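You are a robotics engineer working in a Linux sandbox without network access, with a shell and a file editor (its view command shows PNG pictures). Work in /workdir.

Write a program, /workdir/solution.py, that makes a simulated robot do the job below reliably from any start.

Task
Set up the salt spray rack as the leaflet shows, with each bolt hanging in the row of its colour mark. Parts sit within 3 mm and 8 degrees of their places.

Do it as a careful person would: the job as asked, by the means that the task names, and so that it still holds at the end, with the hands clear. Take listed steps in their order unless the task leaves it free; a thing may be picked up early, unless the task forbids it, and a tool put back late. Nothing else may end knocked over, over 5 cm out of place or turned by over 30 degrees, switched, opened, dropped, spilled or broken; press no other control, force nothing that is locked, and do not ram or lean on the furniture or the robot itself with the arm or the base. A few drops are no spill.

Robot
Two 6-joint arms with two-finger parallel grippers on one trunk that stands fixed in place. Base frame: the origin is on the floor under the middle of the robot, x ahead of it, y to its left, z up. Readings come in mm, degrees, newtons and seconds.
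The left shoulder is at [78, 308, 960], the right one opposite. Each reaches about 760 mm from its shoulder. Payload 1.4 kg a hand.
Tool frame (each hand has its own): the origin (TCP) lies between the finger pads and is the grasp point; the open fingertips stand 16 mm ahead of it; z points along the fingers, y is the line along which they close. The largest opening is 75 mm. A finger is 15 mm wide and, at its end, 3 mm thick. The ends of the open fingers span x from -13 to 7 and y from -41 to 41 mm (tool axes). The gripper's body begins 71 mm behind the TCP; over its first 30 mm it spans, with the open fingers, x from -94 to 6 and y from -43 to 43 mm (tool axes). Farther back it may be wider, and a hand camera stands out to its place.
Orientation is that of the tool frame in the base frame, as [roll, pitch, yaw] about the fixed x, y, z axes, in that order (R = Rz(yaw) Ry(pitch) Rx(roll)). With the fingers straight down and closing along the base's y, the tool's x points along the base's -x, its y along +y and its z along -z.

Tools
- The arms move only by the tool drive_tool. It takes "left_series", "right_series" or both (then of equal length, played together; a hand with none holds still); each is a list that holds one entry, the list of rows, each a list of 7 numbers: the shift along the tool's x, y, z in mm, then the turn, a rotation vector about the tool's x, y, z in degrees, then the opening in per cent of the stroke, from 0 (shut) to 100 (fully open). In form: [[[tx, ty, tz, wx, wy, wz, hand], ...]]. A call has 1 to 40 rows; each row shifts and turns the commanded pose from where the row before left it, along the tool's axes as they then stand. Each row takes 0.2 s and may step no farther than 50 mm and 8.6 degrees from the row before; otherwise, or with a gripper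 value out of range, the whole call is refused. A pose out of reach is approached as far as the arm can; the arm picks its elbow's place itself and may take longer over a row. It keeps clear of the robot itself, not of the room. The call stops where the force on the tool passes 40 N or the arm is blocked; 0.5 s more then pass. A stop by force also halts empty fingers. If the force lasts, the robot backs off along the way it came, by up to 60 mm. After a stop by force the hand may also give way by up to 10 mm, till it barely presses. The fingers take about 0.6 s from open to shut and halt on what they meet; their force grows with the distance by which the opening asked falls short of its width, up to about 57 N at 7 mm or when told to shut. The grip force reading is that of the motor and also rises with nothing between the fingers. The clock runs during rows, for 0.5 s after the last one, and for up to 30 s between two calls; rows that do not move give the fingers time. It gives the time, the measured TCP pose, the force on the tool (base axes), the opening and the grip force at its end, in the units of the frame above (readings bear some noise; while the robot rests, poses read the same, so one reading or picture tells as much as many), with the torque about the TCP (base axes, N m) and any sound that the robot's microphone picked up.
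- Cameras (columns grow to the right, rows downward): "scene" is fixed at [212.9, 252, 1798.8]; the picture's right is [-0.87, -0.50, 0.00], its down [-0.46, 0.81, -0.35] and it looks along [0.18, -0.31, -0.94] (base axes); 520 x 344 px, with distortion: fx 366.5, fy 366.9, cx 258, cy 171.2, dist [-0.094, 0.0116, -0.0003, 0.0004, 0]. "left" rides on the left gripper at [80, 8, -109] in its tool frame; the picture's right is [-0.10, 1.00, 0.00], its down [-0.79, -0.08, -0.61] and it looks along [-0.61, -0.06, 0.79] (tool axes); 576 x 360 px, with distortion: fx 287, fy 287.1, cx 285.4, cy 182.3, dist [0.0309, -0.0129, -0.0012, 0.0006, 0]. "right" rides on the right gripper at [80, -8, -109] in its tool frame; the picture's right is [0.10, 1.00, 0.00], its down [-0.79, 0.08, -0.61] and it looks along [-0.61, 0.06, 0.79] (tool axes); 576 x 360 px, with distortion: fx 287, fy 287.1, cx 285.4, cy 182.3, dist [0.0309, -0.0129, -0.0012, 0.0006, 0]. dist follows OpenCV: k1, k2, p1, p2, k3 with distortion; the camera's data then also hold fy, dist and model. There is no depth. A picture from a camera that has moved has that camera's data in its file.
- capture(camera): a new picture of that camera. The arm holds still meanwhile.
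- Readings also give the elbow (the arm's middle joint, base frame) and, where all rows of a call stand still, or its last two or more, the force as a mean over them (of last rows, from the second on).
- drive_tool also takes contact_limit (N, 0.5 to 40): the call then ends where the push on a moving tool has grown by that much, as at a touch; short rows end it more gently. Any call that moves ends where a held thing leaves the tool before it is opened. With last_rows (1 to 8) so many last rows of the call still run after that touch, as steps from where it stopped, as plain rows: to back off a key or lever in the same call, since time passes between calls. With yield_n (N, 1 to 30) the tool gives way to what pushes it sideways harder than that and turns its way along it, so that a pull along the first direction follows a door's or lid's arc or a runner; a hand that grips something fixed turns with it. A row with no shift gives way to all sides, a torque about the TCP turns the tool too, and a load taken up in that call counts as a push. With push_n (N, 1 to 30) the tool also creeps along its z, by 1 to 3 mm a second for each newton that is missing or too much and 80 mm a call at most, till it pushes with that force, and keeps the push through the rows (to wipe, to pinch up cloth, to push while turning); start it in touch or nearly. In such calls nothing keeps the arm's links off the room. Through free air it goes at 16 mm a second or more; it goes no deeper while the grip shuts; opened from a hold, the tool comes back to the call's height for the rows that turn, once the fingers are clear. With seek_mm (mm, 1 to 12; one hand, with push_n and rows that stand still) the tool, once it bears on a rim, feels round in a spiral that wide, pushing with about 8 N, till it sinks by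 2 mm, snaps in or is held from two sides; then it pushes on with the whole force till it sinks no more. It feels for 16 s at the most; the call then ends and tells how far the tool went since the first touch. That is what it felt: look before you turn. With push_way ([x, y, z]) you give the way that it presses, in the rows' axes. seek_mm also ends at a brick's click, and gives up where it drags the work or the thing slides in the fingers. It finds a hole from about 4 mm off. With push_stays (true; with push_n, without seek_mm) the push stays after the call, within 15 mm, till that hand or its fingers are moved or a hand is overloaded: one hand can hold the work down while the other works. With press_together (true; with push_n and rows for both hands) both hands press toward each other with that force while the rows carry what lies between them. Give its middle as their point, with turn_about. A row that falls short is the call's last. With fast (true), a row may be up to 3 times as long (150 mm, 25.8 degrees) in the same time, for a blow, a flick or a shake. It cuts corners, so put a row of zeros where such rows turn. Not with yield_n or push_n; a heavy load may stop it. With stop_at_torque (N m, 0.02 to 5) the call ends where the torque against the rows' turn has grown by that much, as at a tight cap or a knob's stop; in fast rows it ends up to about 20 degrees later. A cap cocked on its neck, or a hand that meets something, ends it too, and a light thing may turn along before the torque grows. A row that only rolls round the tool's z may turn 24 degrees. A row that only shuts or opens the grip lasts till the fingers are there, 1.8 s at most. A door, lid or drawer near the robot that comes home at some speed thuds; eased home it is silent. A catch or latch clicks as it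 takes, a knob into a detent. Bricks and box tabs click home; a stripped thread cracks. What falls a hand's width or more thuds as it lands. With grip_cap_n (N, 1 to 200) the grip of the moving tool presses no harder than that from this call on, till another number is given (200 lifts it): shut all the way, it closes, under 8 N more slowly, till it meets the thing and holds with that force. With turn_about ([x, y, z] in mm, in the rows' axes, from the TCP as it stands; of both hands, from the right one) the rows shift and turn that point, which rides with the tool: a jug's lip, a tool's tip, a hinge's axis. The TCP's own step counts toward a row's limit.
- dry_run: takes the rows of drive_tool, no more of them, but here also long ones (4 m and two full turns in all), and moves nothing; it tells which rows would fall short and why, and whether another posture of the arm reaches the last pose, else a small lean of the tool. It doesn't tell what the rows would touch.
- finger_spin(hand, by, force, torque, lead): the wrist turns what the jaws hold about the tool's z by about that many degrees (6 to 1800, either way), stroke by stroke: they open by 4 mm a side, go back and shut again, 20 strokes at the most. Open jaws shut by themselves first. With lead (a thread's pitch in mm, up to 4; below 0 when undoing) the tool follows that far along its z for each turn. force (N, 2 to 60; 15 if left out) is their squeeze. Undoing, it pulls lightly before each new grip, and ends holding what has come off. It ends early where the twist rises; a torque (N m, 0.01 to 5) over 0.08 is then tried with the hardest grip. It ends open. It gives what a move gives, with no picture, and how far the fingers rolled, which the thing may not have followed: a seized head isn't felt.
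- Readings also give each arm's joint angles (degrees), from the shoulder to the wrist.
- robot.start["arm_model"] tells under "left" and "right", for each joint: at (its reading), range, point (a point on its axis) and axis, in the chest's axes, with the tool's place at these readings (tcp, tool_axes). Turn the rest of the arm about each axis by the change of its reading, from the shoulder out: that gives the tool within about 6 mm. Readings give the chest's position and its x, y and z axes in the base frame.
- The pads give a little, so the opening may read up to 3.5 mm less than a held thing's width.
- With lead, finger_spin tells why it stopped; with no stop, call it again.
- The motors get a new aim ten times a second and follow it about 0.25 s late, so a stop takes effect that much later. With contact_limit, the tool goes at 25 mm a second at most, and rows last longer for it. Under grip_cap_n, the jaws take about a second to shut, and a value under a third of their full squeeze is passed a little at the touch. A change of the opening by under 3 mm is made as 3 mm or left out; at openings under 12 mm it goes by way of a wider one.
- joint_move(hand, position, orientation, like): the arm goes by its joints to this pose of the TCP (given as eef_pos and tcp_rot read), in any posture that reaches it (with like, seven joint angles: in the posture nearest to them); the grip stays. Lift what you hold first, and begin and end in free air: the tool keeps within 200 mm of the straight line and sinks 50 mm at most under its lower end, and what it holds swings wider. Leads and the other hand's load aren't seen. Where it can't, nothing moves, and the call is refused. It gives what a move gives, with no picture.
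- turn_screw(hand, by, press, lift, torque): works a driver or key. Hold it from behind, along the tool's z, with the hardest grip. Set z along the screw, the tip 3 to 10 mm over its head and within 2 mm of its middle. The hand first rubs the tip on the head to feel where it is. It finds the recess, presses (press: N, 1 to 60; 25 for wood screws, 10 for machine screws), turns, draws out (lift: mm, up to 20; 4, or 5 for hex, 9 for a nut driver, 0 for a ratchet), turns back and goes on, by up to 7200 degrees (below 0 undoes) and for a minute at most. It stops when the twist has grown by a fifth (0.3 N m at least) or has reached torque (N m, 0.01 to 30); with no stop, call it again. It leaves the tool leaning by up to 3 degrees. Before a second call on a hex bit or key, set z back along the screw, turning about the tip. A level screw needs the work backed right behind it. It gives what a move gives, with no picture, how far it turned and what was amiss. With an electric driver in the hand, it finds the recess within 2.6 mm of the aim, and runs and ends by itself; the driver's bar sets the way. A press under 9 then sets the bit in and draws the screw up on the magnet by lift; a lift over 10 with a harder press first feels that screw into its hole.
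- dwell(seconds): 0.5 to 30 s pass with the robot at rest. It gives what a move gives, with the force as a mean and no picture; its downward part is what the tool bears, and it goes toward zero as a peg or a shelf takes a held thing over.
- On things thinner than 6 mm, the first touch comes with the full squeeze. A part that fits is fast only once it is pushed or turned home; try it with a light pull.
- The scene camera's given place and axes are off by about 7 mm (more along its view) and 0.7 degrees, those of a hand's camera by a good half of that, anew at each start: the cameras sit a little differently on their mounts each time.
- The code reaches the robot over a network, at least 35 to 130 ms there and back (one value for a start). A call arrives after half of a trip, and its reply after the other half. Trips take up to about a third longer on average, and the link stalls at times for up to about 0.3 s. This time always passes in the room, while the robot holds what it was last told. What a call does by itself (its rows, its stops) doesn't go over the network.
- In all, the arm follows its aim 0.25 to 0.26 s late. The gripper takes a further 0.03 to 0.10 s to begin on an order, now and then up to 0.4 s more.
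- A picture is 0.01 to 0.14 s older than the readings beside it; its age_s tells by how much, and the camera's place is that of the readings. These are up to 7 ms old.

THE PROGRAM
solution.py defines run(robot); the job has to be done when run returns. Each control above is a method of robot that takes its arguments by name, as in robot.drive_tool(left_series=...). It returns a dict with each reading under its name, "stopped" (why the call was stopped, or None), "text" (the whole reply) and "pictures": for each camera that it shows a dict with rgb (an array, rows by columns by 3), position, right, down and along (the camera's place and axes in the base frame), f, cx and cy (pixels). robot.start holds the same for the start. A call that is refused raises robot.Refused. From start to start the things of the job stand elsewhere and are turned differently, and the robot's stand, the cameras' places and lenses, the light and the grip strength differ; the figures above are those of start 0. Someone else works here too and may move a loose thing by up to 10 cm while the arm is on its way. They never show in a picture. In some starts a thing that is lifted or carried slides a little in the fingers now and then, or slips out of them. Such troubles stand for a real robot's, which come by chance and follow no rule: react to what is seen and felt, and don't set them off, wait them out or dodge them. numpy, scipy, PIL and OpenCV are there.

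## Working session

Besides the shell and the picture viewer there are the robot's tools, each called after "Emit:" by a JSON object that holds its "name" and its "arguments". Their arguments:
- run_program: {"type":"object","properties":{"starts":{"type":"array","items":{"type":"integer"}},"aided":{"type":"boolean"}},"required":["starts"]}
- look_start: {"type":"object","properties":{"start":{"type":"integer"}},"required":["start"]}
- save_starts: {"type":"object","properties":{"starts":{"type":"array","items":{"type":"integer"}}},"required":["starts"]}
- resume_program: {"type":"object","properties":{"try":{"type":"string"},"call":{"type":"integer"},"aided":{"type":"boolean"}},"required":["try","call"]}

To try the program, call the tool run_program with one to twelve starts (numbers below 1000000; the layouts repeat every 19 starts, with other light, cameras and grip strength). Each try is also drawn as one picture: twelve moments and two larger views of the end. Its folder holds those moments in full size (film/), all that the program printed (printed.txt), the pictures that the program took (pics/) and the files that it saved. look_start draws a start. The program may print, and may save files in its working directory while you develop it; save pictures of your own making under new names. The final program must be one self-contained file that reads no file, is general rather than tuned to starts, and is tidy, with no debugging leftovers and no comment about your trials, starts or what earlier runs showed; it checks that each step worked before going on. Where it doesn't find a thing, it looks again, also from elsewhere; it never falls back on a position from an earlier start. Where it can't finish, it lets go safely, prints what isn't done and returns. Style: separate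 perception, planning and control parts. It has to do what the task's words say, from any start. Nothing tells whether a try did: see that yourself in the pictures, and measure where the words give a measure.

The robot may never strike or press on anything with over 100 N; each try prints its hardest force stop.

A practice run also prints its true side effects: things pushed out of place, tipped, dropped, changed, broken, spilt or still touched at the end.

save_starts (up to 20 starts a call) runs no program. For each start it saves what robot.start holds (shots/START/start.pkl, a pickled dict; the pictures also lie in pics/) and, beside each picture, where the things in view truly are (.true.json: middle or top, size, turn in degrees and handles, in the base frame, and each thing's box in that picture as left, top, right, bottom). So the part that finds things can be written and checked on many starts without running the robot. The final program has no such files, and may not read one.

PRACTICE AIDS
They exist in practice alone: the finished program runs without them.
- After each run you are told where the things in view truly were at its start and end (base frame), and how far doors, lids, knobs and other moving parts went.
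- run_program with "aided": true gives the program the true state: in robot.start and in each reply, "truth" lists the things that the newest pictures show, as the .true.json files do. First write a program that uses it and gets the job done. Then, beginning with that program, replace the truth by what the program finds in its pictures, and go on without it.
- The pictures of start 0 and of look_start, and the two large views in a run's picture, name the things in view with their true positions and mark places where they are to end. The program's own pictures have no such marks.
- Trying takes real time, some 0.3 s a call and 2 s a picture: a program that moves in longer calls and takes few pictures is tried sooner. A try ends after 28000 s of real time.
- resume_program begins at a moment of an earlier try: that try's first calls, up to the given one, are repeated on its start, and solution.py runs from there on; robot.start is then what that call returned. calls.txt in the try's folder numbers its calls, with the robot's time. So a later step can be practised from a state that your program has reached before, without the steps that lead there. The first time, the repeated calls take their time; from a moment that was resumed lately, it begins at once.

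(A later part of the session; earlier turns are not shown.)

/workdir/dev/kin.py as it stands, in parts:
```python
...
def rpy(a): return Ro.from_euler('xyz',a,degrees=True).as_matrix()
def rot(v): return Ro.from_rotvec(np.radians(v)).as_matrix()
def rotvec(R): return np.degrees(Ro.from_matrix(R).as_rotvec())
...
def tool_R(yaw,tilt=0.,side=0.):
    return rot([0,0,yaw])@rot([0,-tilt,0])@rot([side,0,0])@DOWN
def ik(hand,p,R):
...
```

Emit:
{"name": "run_program", "arguments": {"starts": [0], "aided": true}}

```text
start 0: the program ran to its end; ended at 21 s after 26 calls; force stops 0; side effects: none; picture: runs/003_start0/film.png
truly, at the start (base frame, mm): plated sample nut middle [679.0, -213.0, 747.0], turned 103.0 degrees; plated sample nut middle [578.0, -465.0, 759.0], turned -10.0 degrees; rack post middle [430.0, 265.0, 792.0], turned -90.0 degrees; rack post middle [430.0, 213.0, 792.0], turned -90.0 degrees; rack post middle [430.0, 161.0, 792.0], turned -90.0 degrees; rack post middle [430.0, 109.0, 792.0], turned -90.0 degrees; rack deck middle [560.0, 190.0, 775.0], turned -90.0 degrees; zinc sample bolt middle [633.0, -351.0, 782.0], turned 69.0 degrees; zinc sample bolt middle [477.0, -347.0, 782.0], turned 123.0 degrees; yellow sample bolt middle [365.0, -192.0, 770.0], turned -142.0 degrees; yellow sample bolt middle [458.0, -270.0, 782.0], turned -101.0 degrees; black sample bolt middle [655.0, -453.0, 770.0], turned -39.0 degrees; black sample bolt middle [363.0, -467.0, 770.0], turned -67.0 degrees; fog collector tube middle [318.0, -358.0, 756.0], turned -94.0 degrees; fog collector funnel middle [471.0, -503.0, 764.0], turned 76.0 degrees
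truly, at the end (base frame, mm): plated sample nut middle [679.0, -213.0, 747.0], turned 103.0 degrees; plated sample nut middle [578.0, -465.0, 759.0], turned -10.0 degrees; rack post middle [430.0, 265.0, 792.0], turned -90.0 degrees; rack post middle [430.0, 213.0, 792.0], turned -90.0 degrees; rack post middle [430.0, 161.0, 792.0], turned -90.0 degrees; rack post middle [430.0, 109.0, 792.0], turned -90.0 degrees; rack deck middle [560.0, 190.0, 775.0], turned -90.0 degrees; zinc sample bolt middle [633.0, -351.0, 782.0], turned 69.0 degrees; zinc sample bolt middle [477.0, -347.0, 782.0], turned 123.0 degrees; yellow sample bolt middle [365.0, -192.0, 770.0], turned -142.0 degrees; yellow sample bolt middle [458.0, -270.0, 782.0], turned -101.0 degrees; black sample bolt middle [655.0, -453.0, 770.0], turned -39.0 degrees; black sample bolt middle [363.0, -467.0, 770.0], turned -67.0 degrees; fog collector tube middle [318.0, -358.0, 756.0], turned -94.0 degrees; salt spray rack work board middle [510.0, -85.0, 761.0], turned -90.0 degrees; salt spray rack base middle [510.0, -85.0, 770.0], turned -90.0 degrees
['Refused', 'start']
cmd [ 400. -300. 1000.] err [-5.4  0.6 -0.1] [0.5 0.5 0.1] F [-3.9, -1.5, -2.1] None 2.4 []
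time_s: 2.4
left_eef_pos: [287.8, 423.1, 969.4]
left_tcp_rot: [179.0, -0.7, -179.7]
left_wrist_force: [1.0, -0.1, 0.5]
left_torque: [0.01, 0.01, 0.04]
left_opening: 74.9
left_finger_force: 0.0
left_joint angles: [-23.7, 6.0, 0.0, 100.8, 73.4, 91.2, -23.4]
left_elbow: [103.9, 318.9, 1222.8]
right_eef_pos: [394.6, -299.4, 999.9]
right_tcp_rot: [179.5, 9.5, 180.0]
right_wrist_force: [-3.9, -1.5, -2.1]
right_torque: [0.05, 0.09, 0.1]
right_opening: 74.9
right_finger_force: 0.1
right_joint angles: [-0.1, 14.8, 0.0, 82.3, 73.4, 89.5, -0.1]
right_elbow: [147.9, -299.8, 1215.1]
right joints allow a turn about the tool's z of: [120.0, -120.0]
chest position: [0.2, 0.1, 959.9]
chest axes: [[1.0, 0.0, 0.0], [0.0, 1.0, 0.0], [0.0, 0.0, 1.0]]
taken dict_keys(['stopped', 'text', 'taken', 'truth', 'pictures'])
cmd [ 600. -200. 1050.] err [-27.5 -17.5  -2.2] [ 0.4  3.  -1.7] F [-5.6, -1.2, -1.6] None 4.6 []
cmd [ 620. -100. 1030.] err [ -46.3 -100.9   14.2] [ 0.2  2.8 -1. ] F [-4.0, -0.7, 0.8] None 5.4 []
cmd [ 630. -200.  950.] err [-56.2 -97.5   1.1] [ 0.1  4.6 -1.4] F [11.6, 0.5, 3.7] None 7.0 []
cmd [ 620. -100.  950.] err [-53.3 -97.6   8.2] [ 0.3  3.4 -1. ] F [-11.8, -3.4, -4.4] None 8.4 []
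cmd [600.   0. 950.] err [-55.5 -99.9   9.1] [-0.5  4.4 -1.1] F [-5.7, -3.9, -2.1] None 9.8 []
cmd [ 620.   20. 1020.] err [-43. -99.  10.] [ 0.3  3.  -1.2] F [-11.6, -6.4, -6.1] None 11.2 []
cmd [ 640. -200.  870.] err [-60.8 -97.5  14.2] [-0.5  3.2 -1.9] F [2.5, 1.1, 2.8] None 13.6 []
cmd [ 640. -100.  870.] err [-58.  -99.8   9.4] [ 0.1  2.8 -0.9] F [-7.9, -2.2, -1.5] None 15.0 []
cmd [630.   0. 870.] err [-56.4 -98.8   8.5] [ 0.   4.1 -1.1] F [7.4, 3.5, 2.5] None 16.4 []
cmd [ 450. -100.  900.] err [-52.8 -96.1  13.7] [-0.8  3.4 -1. ] F [-3.7, 0.4, -3.0] None 18.7 []
cmd [ 450. -100.  900.] err [-53.7 -96.   13.9] [-0.9  3.6 -1. ] F [0.7, 0.9, -0.7] None 19.9 []
cmd [ 450. -100.  900.] err [-53.9 -96.   14. ] [-0.9  3.7 -1. ] F [2.3, 0.8, -1.1] None 20.9 []
```

```bash
cd /workdir; ls runs/003_start0 runs/003_start0/pics; cat runs/003_start0/calls.txt | head -8; cat > dev/mont.py <<'E'
import sys,cv2,numpy as np
def mont(ims,out,cols=2,scale=1.0):
    ims=[cv2.resize(i,None,fx=scale,fy=scale,interpolation=cv2.INTER_CUBIC) if scale!=1 else i for i in ims]
    h=max(i.shape[0] for i in ims);w=max(i.shape[1] for i in ims)
    rows=-(-len(ims)//cols);M=np.zeros((rows*h,cols*w,3),np.uint8)
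    for k,i in enumerate(ims): M[k//cols*h:k//cols*h+i.shape[0],k%cols*w:k%cols*w+i.shape[1]]=i
    cv2.imwrite(out,M)
if __name__=='__main__':
    out,cols,scale=sys.argv[1],int(sys.argv[2]),float(sys.argv[3])
    ims=[]
    for f in sys.argv[4:]:
        i=cv2.imread(f); cv2.putText(i,f.split('/')[-1][:-4],(3,14),0,0.45,(0,0,255),1); ims.append(i)
    mont(ims,out,cols,scale)
E
python3 dev/mont.py v/a.png 3 1 $(ls runs/003_start0/pics/*right.png | tail -13| head -12)
```

```text
runs/003_start0:
calls.txt
film
film.png
pics
printed.txt
shots.pkl
solution.py

runs/003_start0/pics:
000_left.json
000_left.png
000_right.json
000_right.png
000_scene.json
000_scene.png
002_right.json
002_right.png
004_right.json
004_right.png
007_right.json
007_right.png
009_right.json
009_right.png
011_right.json
011_right.png
013_right.json
013_right.png
016_right.json
016_right.png
018_right.json
018_right.png
020_right.json
020_right.png
023_right.json
023_right.png
025_right.json
025_right.png
027_right.json
027_right.png
029_right.json
029_right.png
1 2.4 s drive_tool
2 2.4 s capture
3 4.6 s drive_tool
4 4.6 s capture
5 5.4 s drive_tool
6 5.4 s capture
7 7.0 s drive_tool
8 7.0 s capture
```

View /workdir/v/a.png

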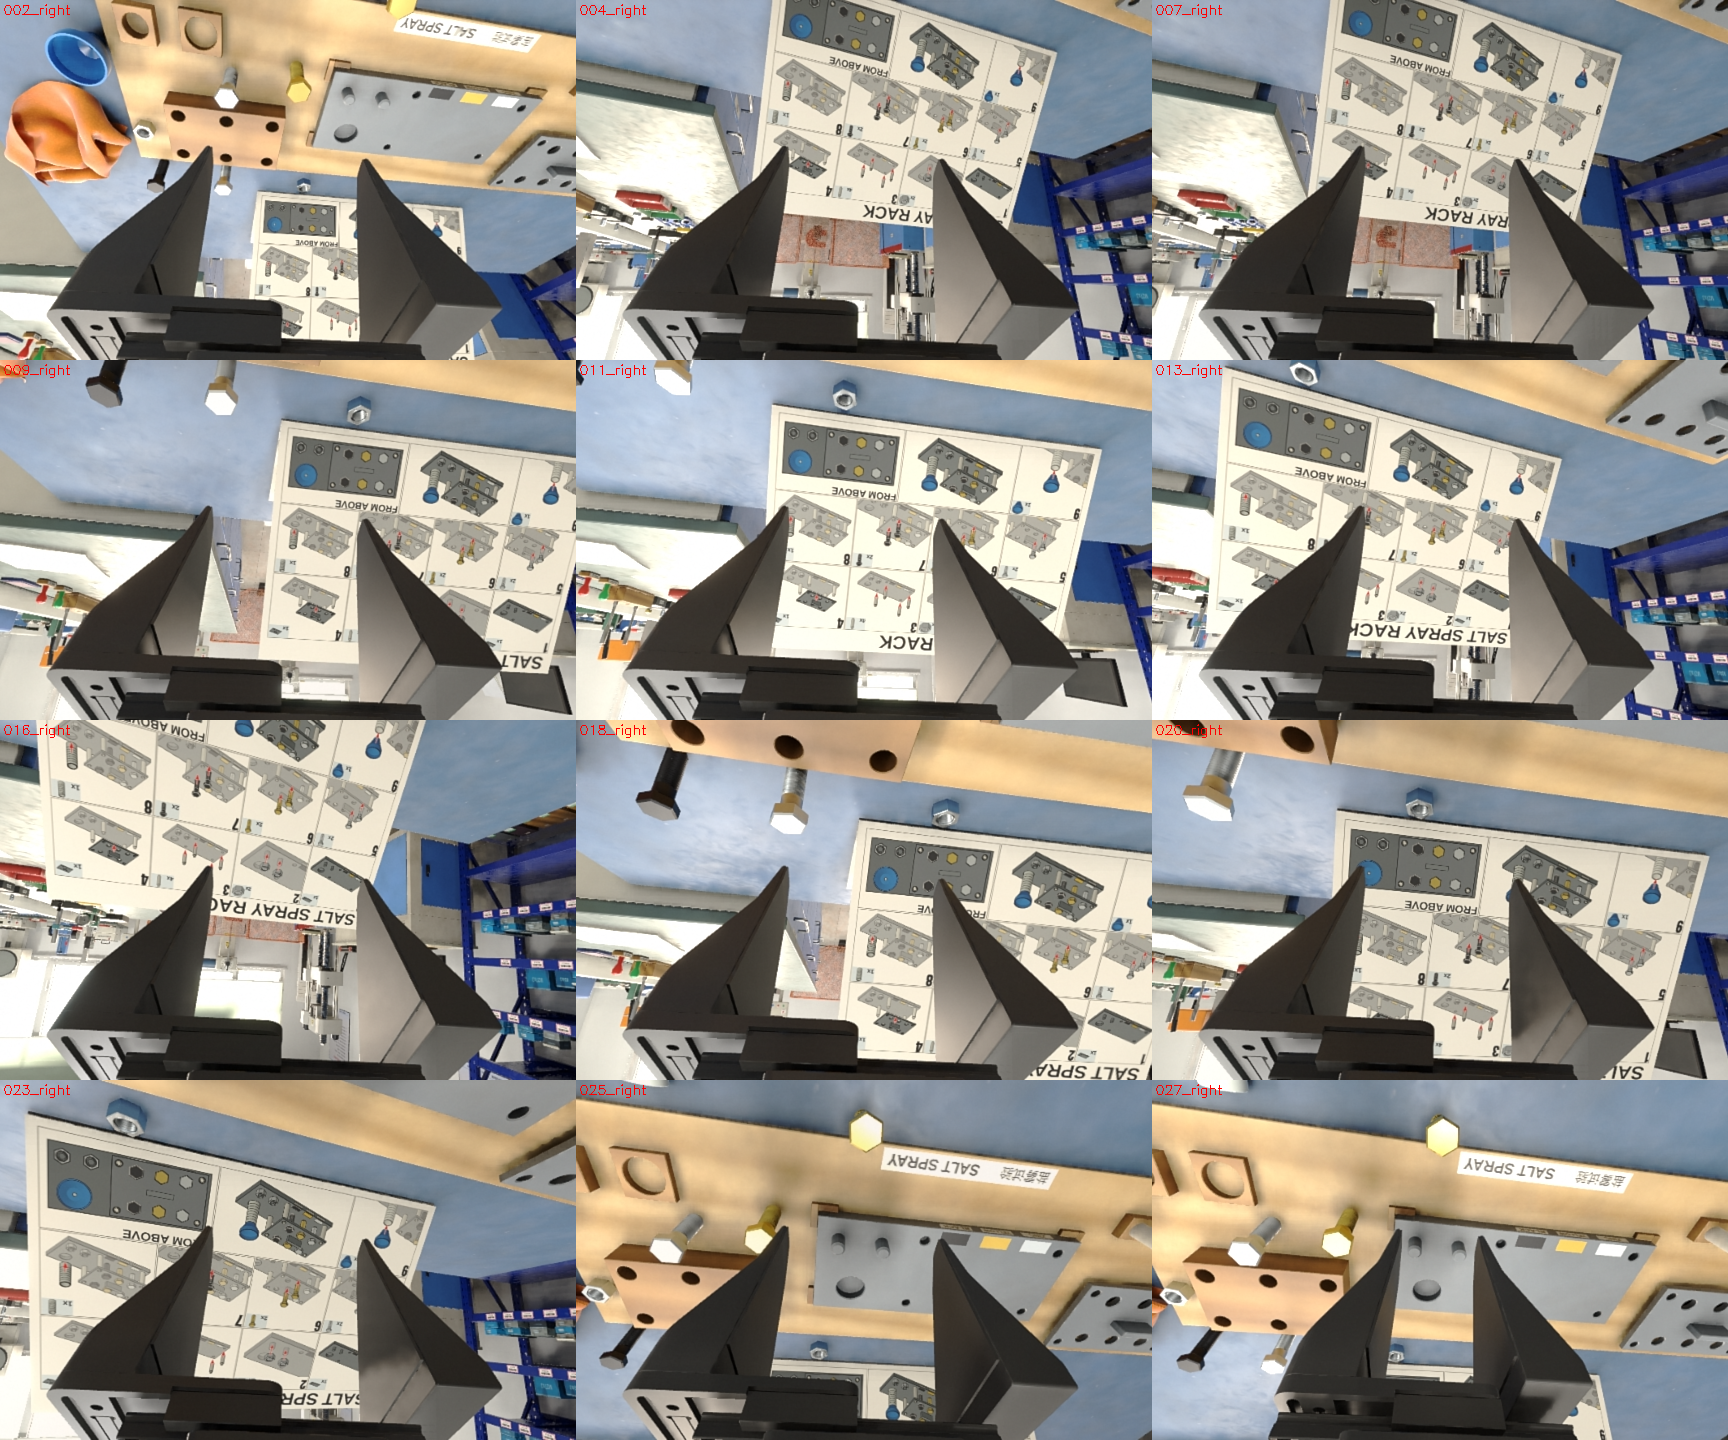

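```bash
cd /workdir; python3 - <<'E'
import cv2,numpy as np
a=cv2.imread('runs/003_start0/pics/023_right.png')[30:230,20:440][::-1,::-1]
b=cv2.imread('runs/003_start0/pics/016_right.png')[0:200,20:440][::-1,::-1]
cv2.imwrite('v/a.png',cv2.resize(np.vstack([b,a]),None,fx=3.5,fy=3.5,interpolation=cv2.INTER_CUBIC))
E
```

```text
(no output)
```

View /workdir/v/a.png

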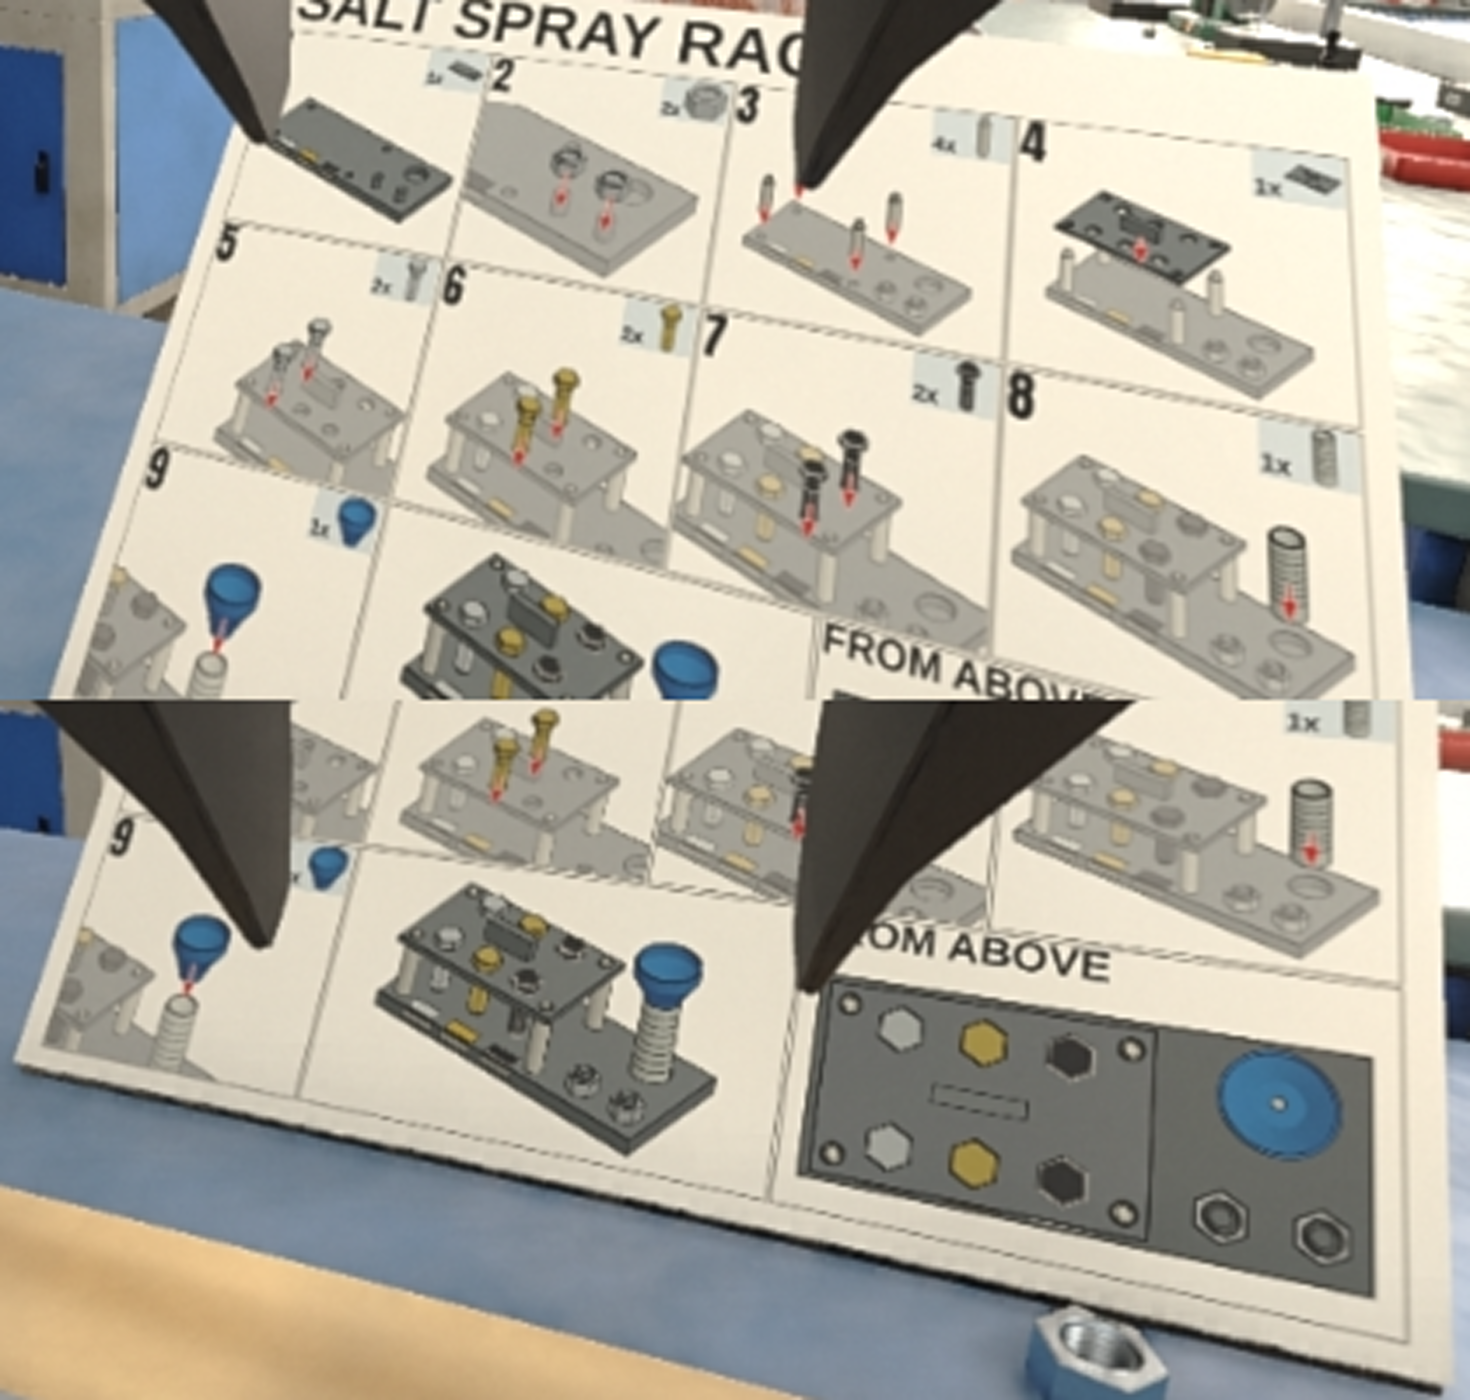

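```bash
cd /workdir/dev; cat >> kin.py <<'E'
def fk(hand,q):
    sg=1 if hand=='left' else -1
    a=np.radians(-sg*q[0]); r=np.array([np.cos(a),np.sin(a),0]); n=np.array([-np.sin(a),np.cos(a),0]); up=np.array([0,0,1.])
    e1=np.radians(90-q[1]); e2=np.radians(90-q[1]-q[3]); pit=np.radians(90-q[4])+e2
    P=np.array([60,300*sg,960.])+r*(20+264*np.cos(e1)+245*np.cos(e2)-60*np.sin(e2))+up*(264*np.sin(e1)+245*np.sin(e2)+60*np.cos(e2))
    d=np.sin(pit)*r-np.cos(pit)*up; b=np.radians(sg*(q[5]-90)); z=np.cos(b)*d+np.sin(b)*n
    x0=-(np.cos(pit)*r+np.sin(pit)*up); y0=np.cross(z,x0); ro=np.radians(-sg*q[6])
    x=np.cos(ro)*x0+np.sin(ro)*y0
    return P+74*d+166.3*z+44*x, np.column_stack([x,np.cross(z,x),z])
E
cat > exlib.py <<'E'
import pickle
np.set_printoptions(precision=2,suppress=True,linewidth=170)
def pose(r,h): return np.array(r[h+'_eef_pos']),rpy(r[h+'_tcp_rot'])
class A:
    def __init__(s,robot,h):
        s.robot,s.h,s.r=robot,h,robot.start; s.p,s.R=pose(s.r,h); s.g=100; s.log=[]; s.shots=[]
    def path(s,poses,g=None,**kw):
        if g is not None: s.g=g
        rows=[]
        for p,R in poses:
            rows.append([float(v) for v in [*(s.R.T@(p-s.p)),*rotvec(s.R.T@R),s.g]]); s.p,s.R=np.array(p,float),R
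        for i in range(0,len(rows),40):
            s.r=s.robot.drive_tool(**{s.h+'_series':[rows[i:i+40]]},**kw)
        s.log.append((s.p,s.R,{k:v for k,v in s.r.items() if k!='truth'}))
        if s.r['stopped']: print('STOP',s.r['stopped'])
    def go(s,p1,R1=None,g=None,step=30,deg=6,**kw):
        p1=np.array(p1,float); R1=s.R if R1 is None else R1
        q=ik(s.h,p1,R1)
        if q is None or abs(q[4])>87 or abs(q[6])>117: print('unreach',p1,q); return False
        w=rotvec(s.R.T@R1); n=int(max(1,np.ceil(np.linalg.norm(p1-s.p)/step),np.ceil(np.linalg.norm(w)/deg)))
        s.path([(s.p+(p1-s.p)*t,s.R@rot(w*t)) for t in np.arange(1,n+1)/n],g,**kw); return True
    def goq(s,q): return s.go(*fk(s.h,q))
    def snap(s,cam=None):
        c=s.robot.capture(camera=cam or s.h); s.shots.append((cam or s.h,c['pictures'][cam or s.h],s.r,c.get('truth')))
E
cat > ex2.py <<'E'
def run(robot):
    a=A(robot,'right'); b=A(robot,'left')
    a.go([450,-250,920],tool_R(10,10))
    q0=ik('right',a.p,a.R)
    for j in (0,1,3,4,5,6):
        for d in [0.3,0.6,.9,1.2,1.5,1.8,1.5,1.2,.9,.6,.3,0,-.3,-.6,-.9,-1.2,-1.5,0]:
            q=q0.copy(); q[j]+=d*(1 if j<4 else 2); a.goq(q)
    for p,y,t in [([450,-350,920],0,0),([450,-200,920],0,0),([450,-100,920],0,5),([500,-100,900],25,15),([520,0,900],35,25),([400,-50,950],30,0),([400,-50,950],0,-5),([420,-150,950],60,0),([420,-300,950],60,0),([450,-300,950],-40,0),([480,-400,900],-20,10),([350,-300,900],0,-15),([520,-320,860],0,10),([500,-200,850],10,10),([500,-100,830],20,15),([500,-160,830],20,15),([300,-300,1000],0,0)]:
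        if a.go(p,tool_R(y,t)): a.snap()
    for p,y,t in [([450,250,920],0,0),([450,150,920],0,0),([520,180,870],0,10),([450,180,880],0,-5),([420,200,880],-45,0),([420,200,880],45,0),([480,50,900],-20,15),([500,-20,850],-30,20),([450,0,950],-30,10),([450,100,950],-60,0),([500,180,900],-90,0),([300,400,1000],0,0)]:
        if b.go(p,tool_R(y,t)): b.snap()
    a.snap('scene')
    pickle.dump((a.log,a.shots,b.log,b.shots),open('ex.pkl','wb'))
E
cat kin.py exlib.py ex2.py > ../solution.py; python3 -c "
from kin import *
q=np.array([20,10,0,80,60,70,40.])
for h in ('left','right'): print(ik(h,*fk(h,q)))"
```

```text
[20. 10.  0. 80. 60. 70. 40.]
[20. 10.  0. 80. 60. 70. 40.]
```

Emit:
{"name": "run_program", "arguments": {"starts": [0]}}

```text
start 0: the program ran to its end; ended at 135 s after 160 calls; force stops 0; side effects: none; picture: runs/004_start0/film.png
truly, at the start (base frame, mm): plated sample nut middle [679.0, -213.0, 747.0], turned 103.0 degrees; plated sample nut middle [578.0, -465.0, 759.0], turned -10.0 degrees; rack post middle [430.0, 265.0, 792.0], turned -90.0 degrees; rack post middle [430.0, 213.0, 792.0], turned -90.0 degrees; rack post middle [430.0, 161.0, 792.0], turned -90.0 degrees; rack post middle [430.0, 109.0, 792.0], turned -90.0 degrees; rack deck middle [560.0, 190.0, 775.0], turned -90.0 degrees; zinc sample bolt middle [633.0, -351.0, 782.0], turned 69.0 degrees; zinc sample bolt middle [477.0, -347.0, 782.0], turned 123.0 degrees; yellow sample bolt middle [365.0, -192.0, 770.0], turned -142.0 degrees; yellow sample bolt middle [458.0, -270.0, 782.0], turned -101.0 degrees; black sample bolt middle [655.0, -453.0, 770.0], turned -39.0 degrees; black sample bolt middle [363.0, -467.0, 770.0], turned -67.0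 degrees; fog collector tube middle [318.0, -358.0, 756.0], turned -94.0 degrees; fog collector funnel middle [471.0, -503.0, 764.0], turned 76.0 degrees
truly, at the end (base frame, mm): plated sample nut middle [679.0, -213.0, 747.0], turned 103.0 degrees; plated sample nut middle [578.0, -465.0, 759.0], turned -10.0 degrees; rack post middle [430.0, 265.0, 792.0], turned -90.0 degrees; rack post middle [430.0, 213.0, 792.0], turned -90.0 degrees; rack post middle [430.0, 161.0, 792.0], turned -90.0 degrees; rack post middle [430.0, 109.0, 792.0], turned -90.0 degrees; rack deck middle [560.0, 190.0, 775.0], turned -90.0 degrees; zinc sample bolt middle [633.0, -351.0, 782.0], turned 69.0 degrees; zinc sample bolt middle [477.0, -347.0, 782.0], turned 123.0 degrees; yellow sample bolt middle [365.0, -192.0, 770.0], turned -142.0 degrees; yellow sample bolt middle [458.0, -270.0, 782.0], turned -101.0 degrees; black sample bolt middle [655.0, -453.0, 770.0], turned -39.0 degrees; black sample bolt middle [363.0, -467.0, 770.0], turned -67.0 degrees; fog collector tube middle [318.0, -358.0, 756.0], turned -94.0 degrees; fog collector funnel middle [471.0, -503.0, 764.0], turned 76.0 degrees; salt spray rack work board middle [510.0, -85.0, 761.0], turned -90.0 degrees
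unreach [400. -50. 950.] [35.73 49.38  0.   40.98 89.64 90.    5.73]
unreach [400. -50. 950.] [32.11 53.98  0.   33.58 96.68 87.34 32.02]
unreach [450.   0. 950.] None
unreach [450. 100. 950.] [ 30.02  55.01   0.    30.53  94.47  90.   -29.98]
```

```bash
cd /workdir/dev; python3 - <<'E'
from kin import *
import pickle
np.set_printoptions(precision=2,suppress=True,linewidth=170)
al,ash,bl,bsh=pickle.load(open('../runs/004_start0/ex.pkl','rb'))
E=[]
for i,(p,R,r) in enumerate(al):
    qc=ik('right',p,R); qm=ik('right',np.array(r['right_eef_pos']),rpy(r['right_tcp_rot']))
    E.append((qc,qm))
q0=E[0][0]
for k,j in enumerate((0,1,3,4,5,6)):
    print(j,'cmd',np.array([E[1+18*k+i][0][j]-q0[j] for i in range(18)]))
    print(j,'err',np.array([E[1+18*k+i][1][j]-E[1+18*k+i][0][j] for i in range(18)]))
for i in range(109,len(E)): print((E[i][0]-E[i-1][0]).round(0),E[i][1]-E[i][0],al[i][2]['right_wrist_force'])
from mont import mont
mont([s[1]['rgb'][::-1,::-1,::-1] for s in ash[3:15]],'../v/a.png',3)
mont([s[1]['rgb'][::-1,::-1,::-1] for s in bsh[:9]],'../v/b.png',3)
E
```

```text
0 cmd [ 0.3  0.6  0.9  1.2  1.5  1.8  1.5  1.2  0.9  0.6  0.3  0.  -0.3 -0.6 -0.9 -1.2 -1.5  0. ]
0 err [-0.25 -0.38 -0.29 -0.26 -0.25 -0.31 -0.04  0.05  0.3   0.32  0.34  0.29  0.22  0.19  0.28  0.34  0.26 -0.26]
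1 cmd [ 0.3  0.6  0.9  1.2  1.5  1.8  1.5  1.2  0.9  0.6  0.3 -0.  -0.3 -0.6 -0.9 -1.2 -1.5 -0. ]
1 err [-0.68 -0.99 -0.61 -0.88 -0.75 -0.94 -0.66 -0.37 -0.04  0.18  0.47  0.67  1.    0.56  0.86  1.17  0.68 -0.71]
3 cmd [ 0.3  0.6  0.9  1.2  1.5  1.8  1.5  1.2  0.9  0.6  0.3 -0.  -0.3 -0.6 -0.9 -1.2 -1.5 -0. ]
3 err [ 0.01  0.23 -0.11  0.26 -0.17 -0.04  0.14  0.53  0.77  0.61  0.83  0.81  0.79  0.84  0.78  0.9   0.41 -0.56]
4 cmd [ 0.6  1.2  1.8  2.4  3.   3.6  3.   2.4  1.8  1.2  0.6  0.  -0.6 -1.2 -1.8 -2.4 -3.   0. ]
4 err [-0.4  -0.69 -0.81 -0.94 -1.08 -0.82 -0.21  0.36  0.47  0.69  0.45  0.99  0.94  0.69  0.47  0.13  0.49 -0.51]
5 cmd [ 0.6  1.2  1.8  2.4  3.   3.6  3.   2.4  1.8  1.2  0.6  0.  -0.6 -1.2 -1.8 -2.4 -3.   0. ]
5 err [-0.52 -0.51 -0.4  -0.31 -0.31 -0.3  -0.01  0.6   0.7   0.69  0.4   0.49  0.49  0.48  0.48  0.48  0.49 -0.52]
6 cmd [ 0.6  1.2  1.8  2.4  3.   3.6  3.   2.4  1.8  1.2  0.6  0.  -0.6 -1.2 -1.8 -2.4 -3.   0. ]
6 err [-0.64 -0.65 -0.92 -0.46 -0.55 -0.76 -0.09  0.27  0.24  0.38  0.34  0.28  0.35  0.43  0.42  0.49  0.43 -0.4 ]
[-14.  11.   0. -16.  15.   0.  -4.] [ 0.   -1.32  0.    1.25 -0.89 -0.41  0.3 ] [-10.6, 2.3, -3.0]
[20.  2.  0. -4.  2.  0. 20.] [-0.01 -1.87  0.    2.84 -1.93 -0.61 -0.31] [-10.8, -3.4, -2.8]
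[13.  4.  0. -8. -1.  2. 12.] [-0.14 -0.46  0.   -0.05  0.23 -0.36 -0.55] [-12.6, -7.3, -5.4]
[ -1.   1.   0.   2. -14.  -2. -26.] [ 0.16 -1.11  0.    0.53  0.08  0.39  0.34] [-5.7, -0.7, -1.0]
[  9.   9.   0. -14.  -5.  -1.  -1.] [-0.26 -0.96  0.    0.49  0.46  0.38  0.39] [3.1, 1.3, 1.7]
[ -7. -19.   0.  22.  23.   1. -32.] [ 0.21  0.35  0.    0.48 -0.91 -0.42  0.41] [9.7, 5.1, 2.2]
[-21. -11.   0.  16.  -6.   0. -21.] [-0.06  0.45  0.    0.33  0.18 -0.2   0.24] [3.5, 0.6, 1.3]
[-10.  10.   0. -16.   5.   0.  90.] [-0.06 -0.6   0.    0.52 -0.46 -0.23 -0.66] [-1.8, 1.1, -0.2]
[-10.   3.   0.   6. -19.   1. -30.] [-0.25 -0.58  0.   -0.66  0.91 -0.26  0.04] [6.7, -0.3, 2.2]
[14. -8.  0. 18. 15. -1. -6.] [-0.3   0.82  0.    0.18 -1.2   0.45  0.19] [8.8, -0.6, 0.1]
[ -2.  17.   0. -24. -18.  -0.  -2.] [ 0.23 -0.81  0.    0.88  0.21  0.5   0.52] [-11.8, 0.9, -0.9]
[15. -2.  0.  6. -4.  1.  5.] [-0.12  0.37  0.    0.26  0.14 -0.5  -0.41] [-4.2, -2.2, -0.4]
[12.  4.  0. -2. -7.  1.  2.] [-0.37 -1.05  0.    1.15  0.27 -0.6  -0.64] [-2.5, -1.4, 0.8]
[-7. -5.  0.  9. -4. -2. -7.] [-0.04  0.77  0.    0.22  0.3   0.34  0.34] [7.6, 2.3, -0.3]
[-18. -41.   0.  19.  37.   1.   2.] [ 0.17 -0.03  0.    0.63 -1.1  -0.1   0.37] [-2.2, 1.6, -3.2]
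```

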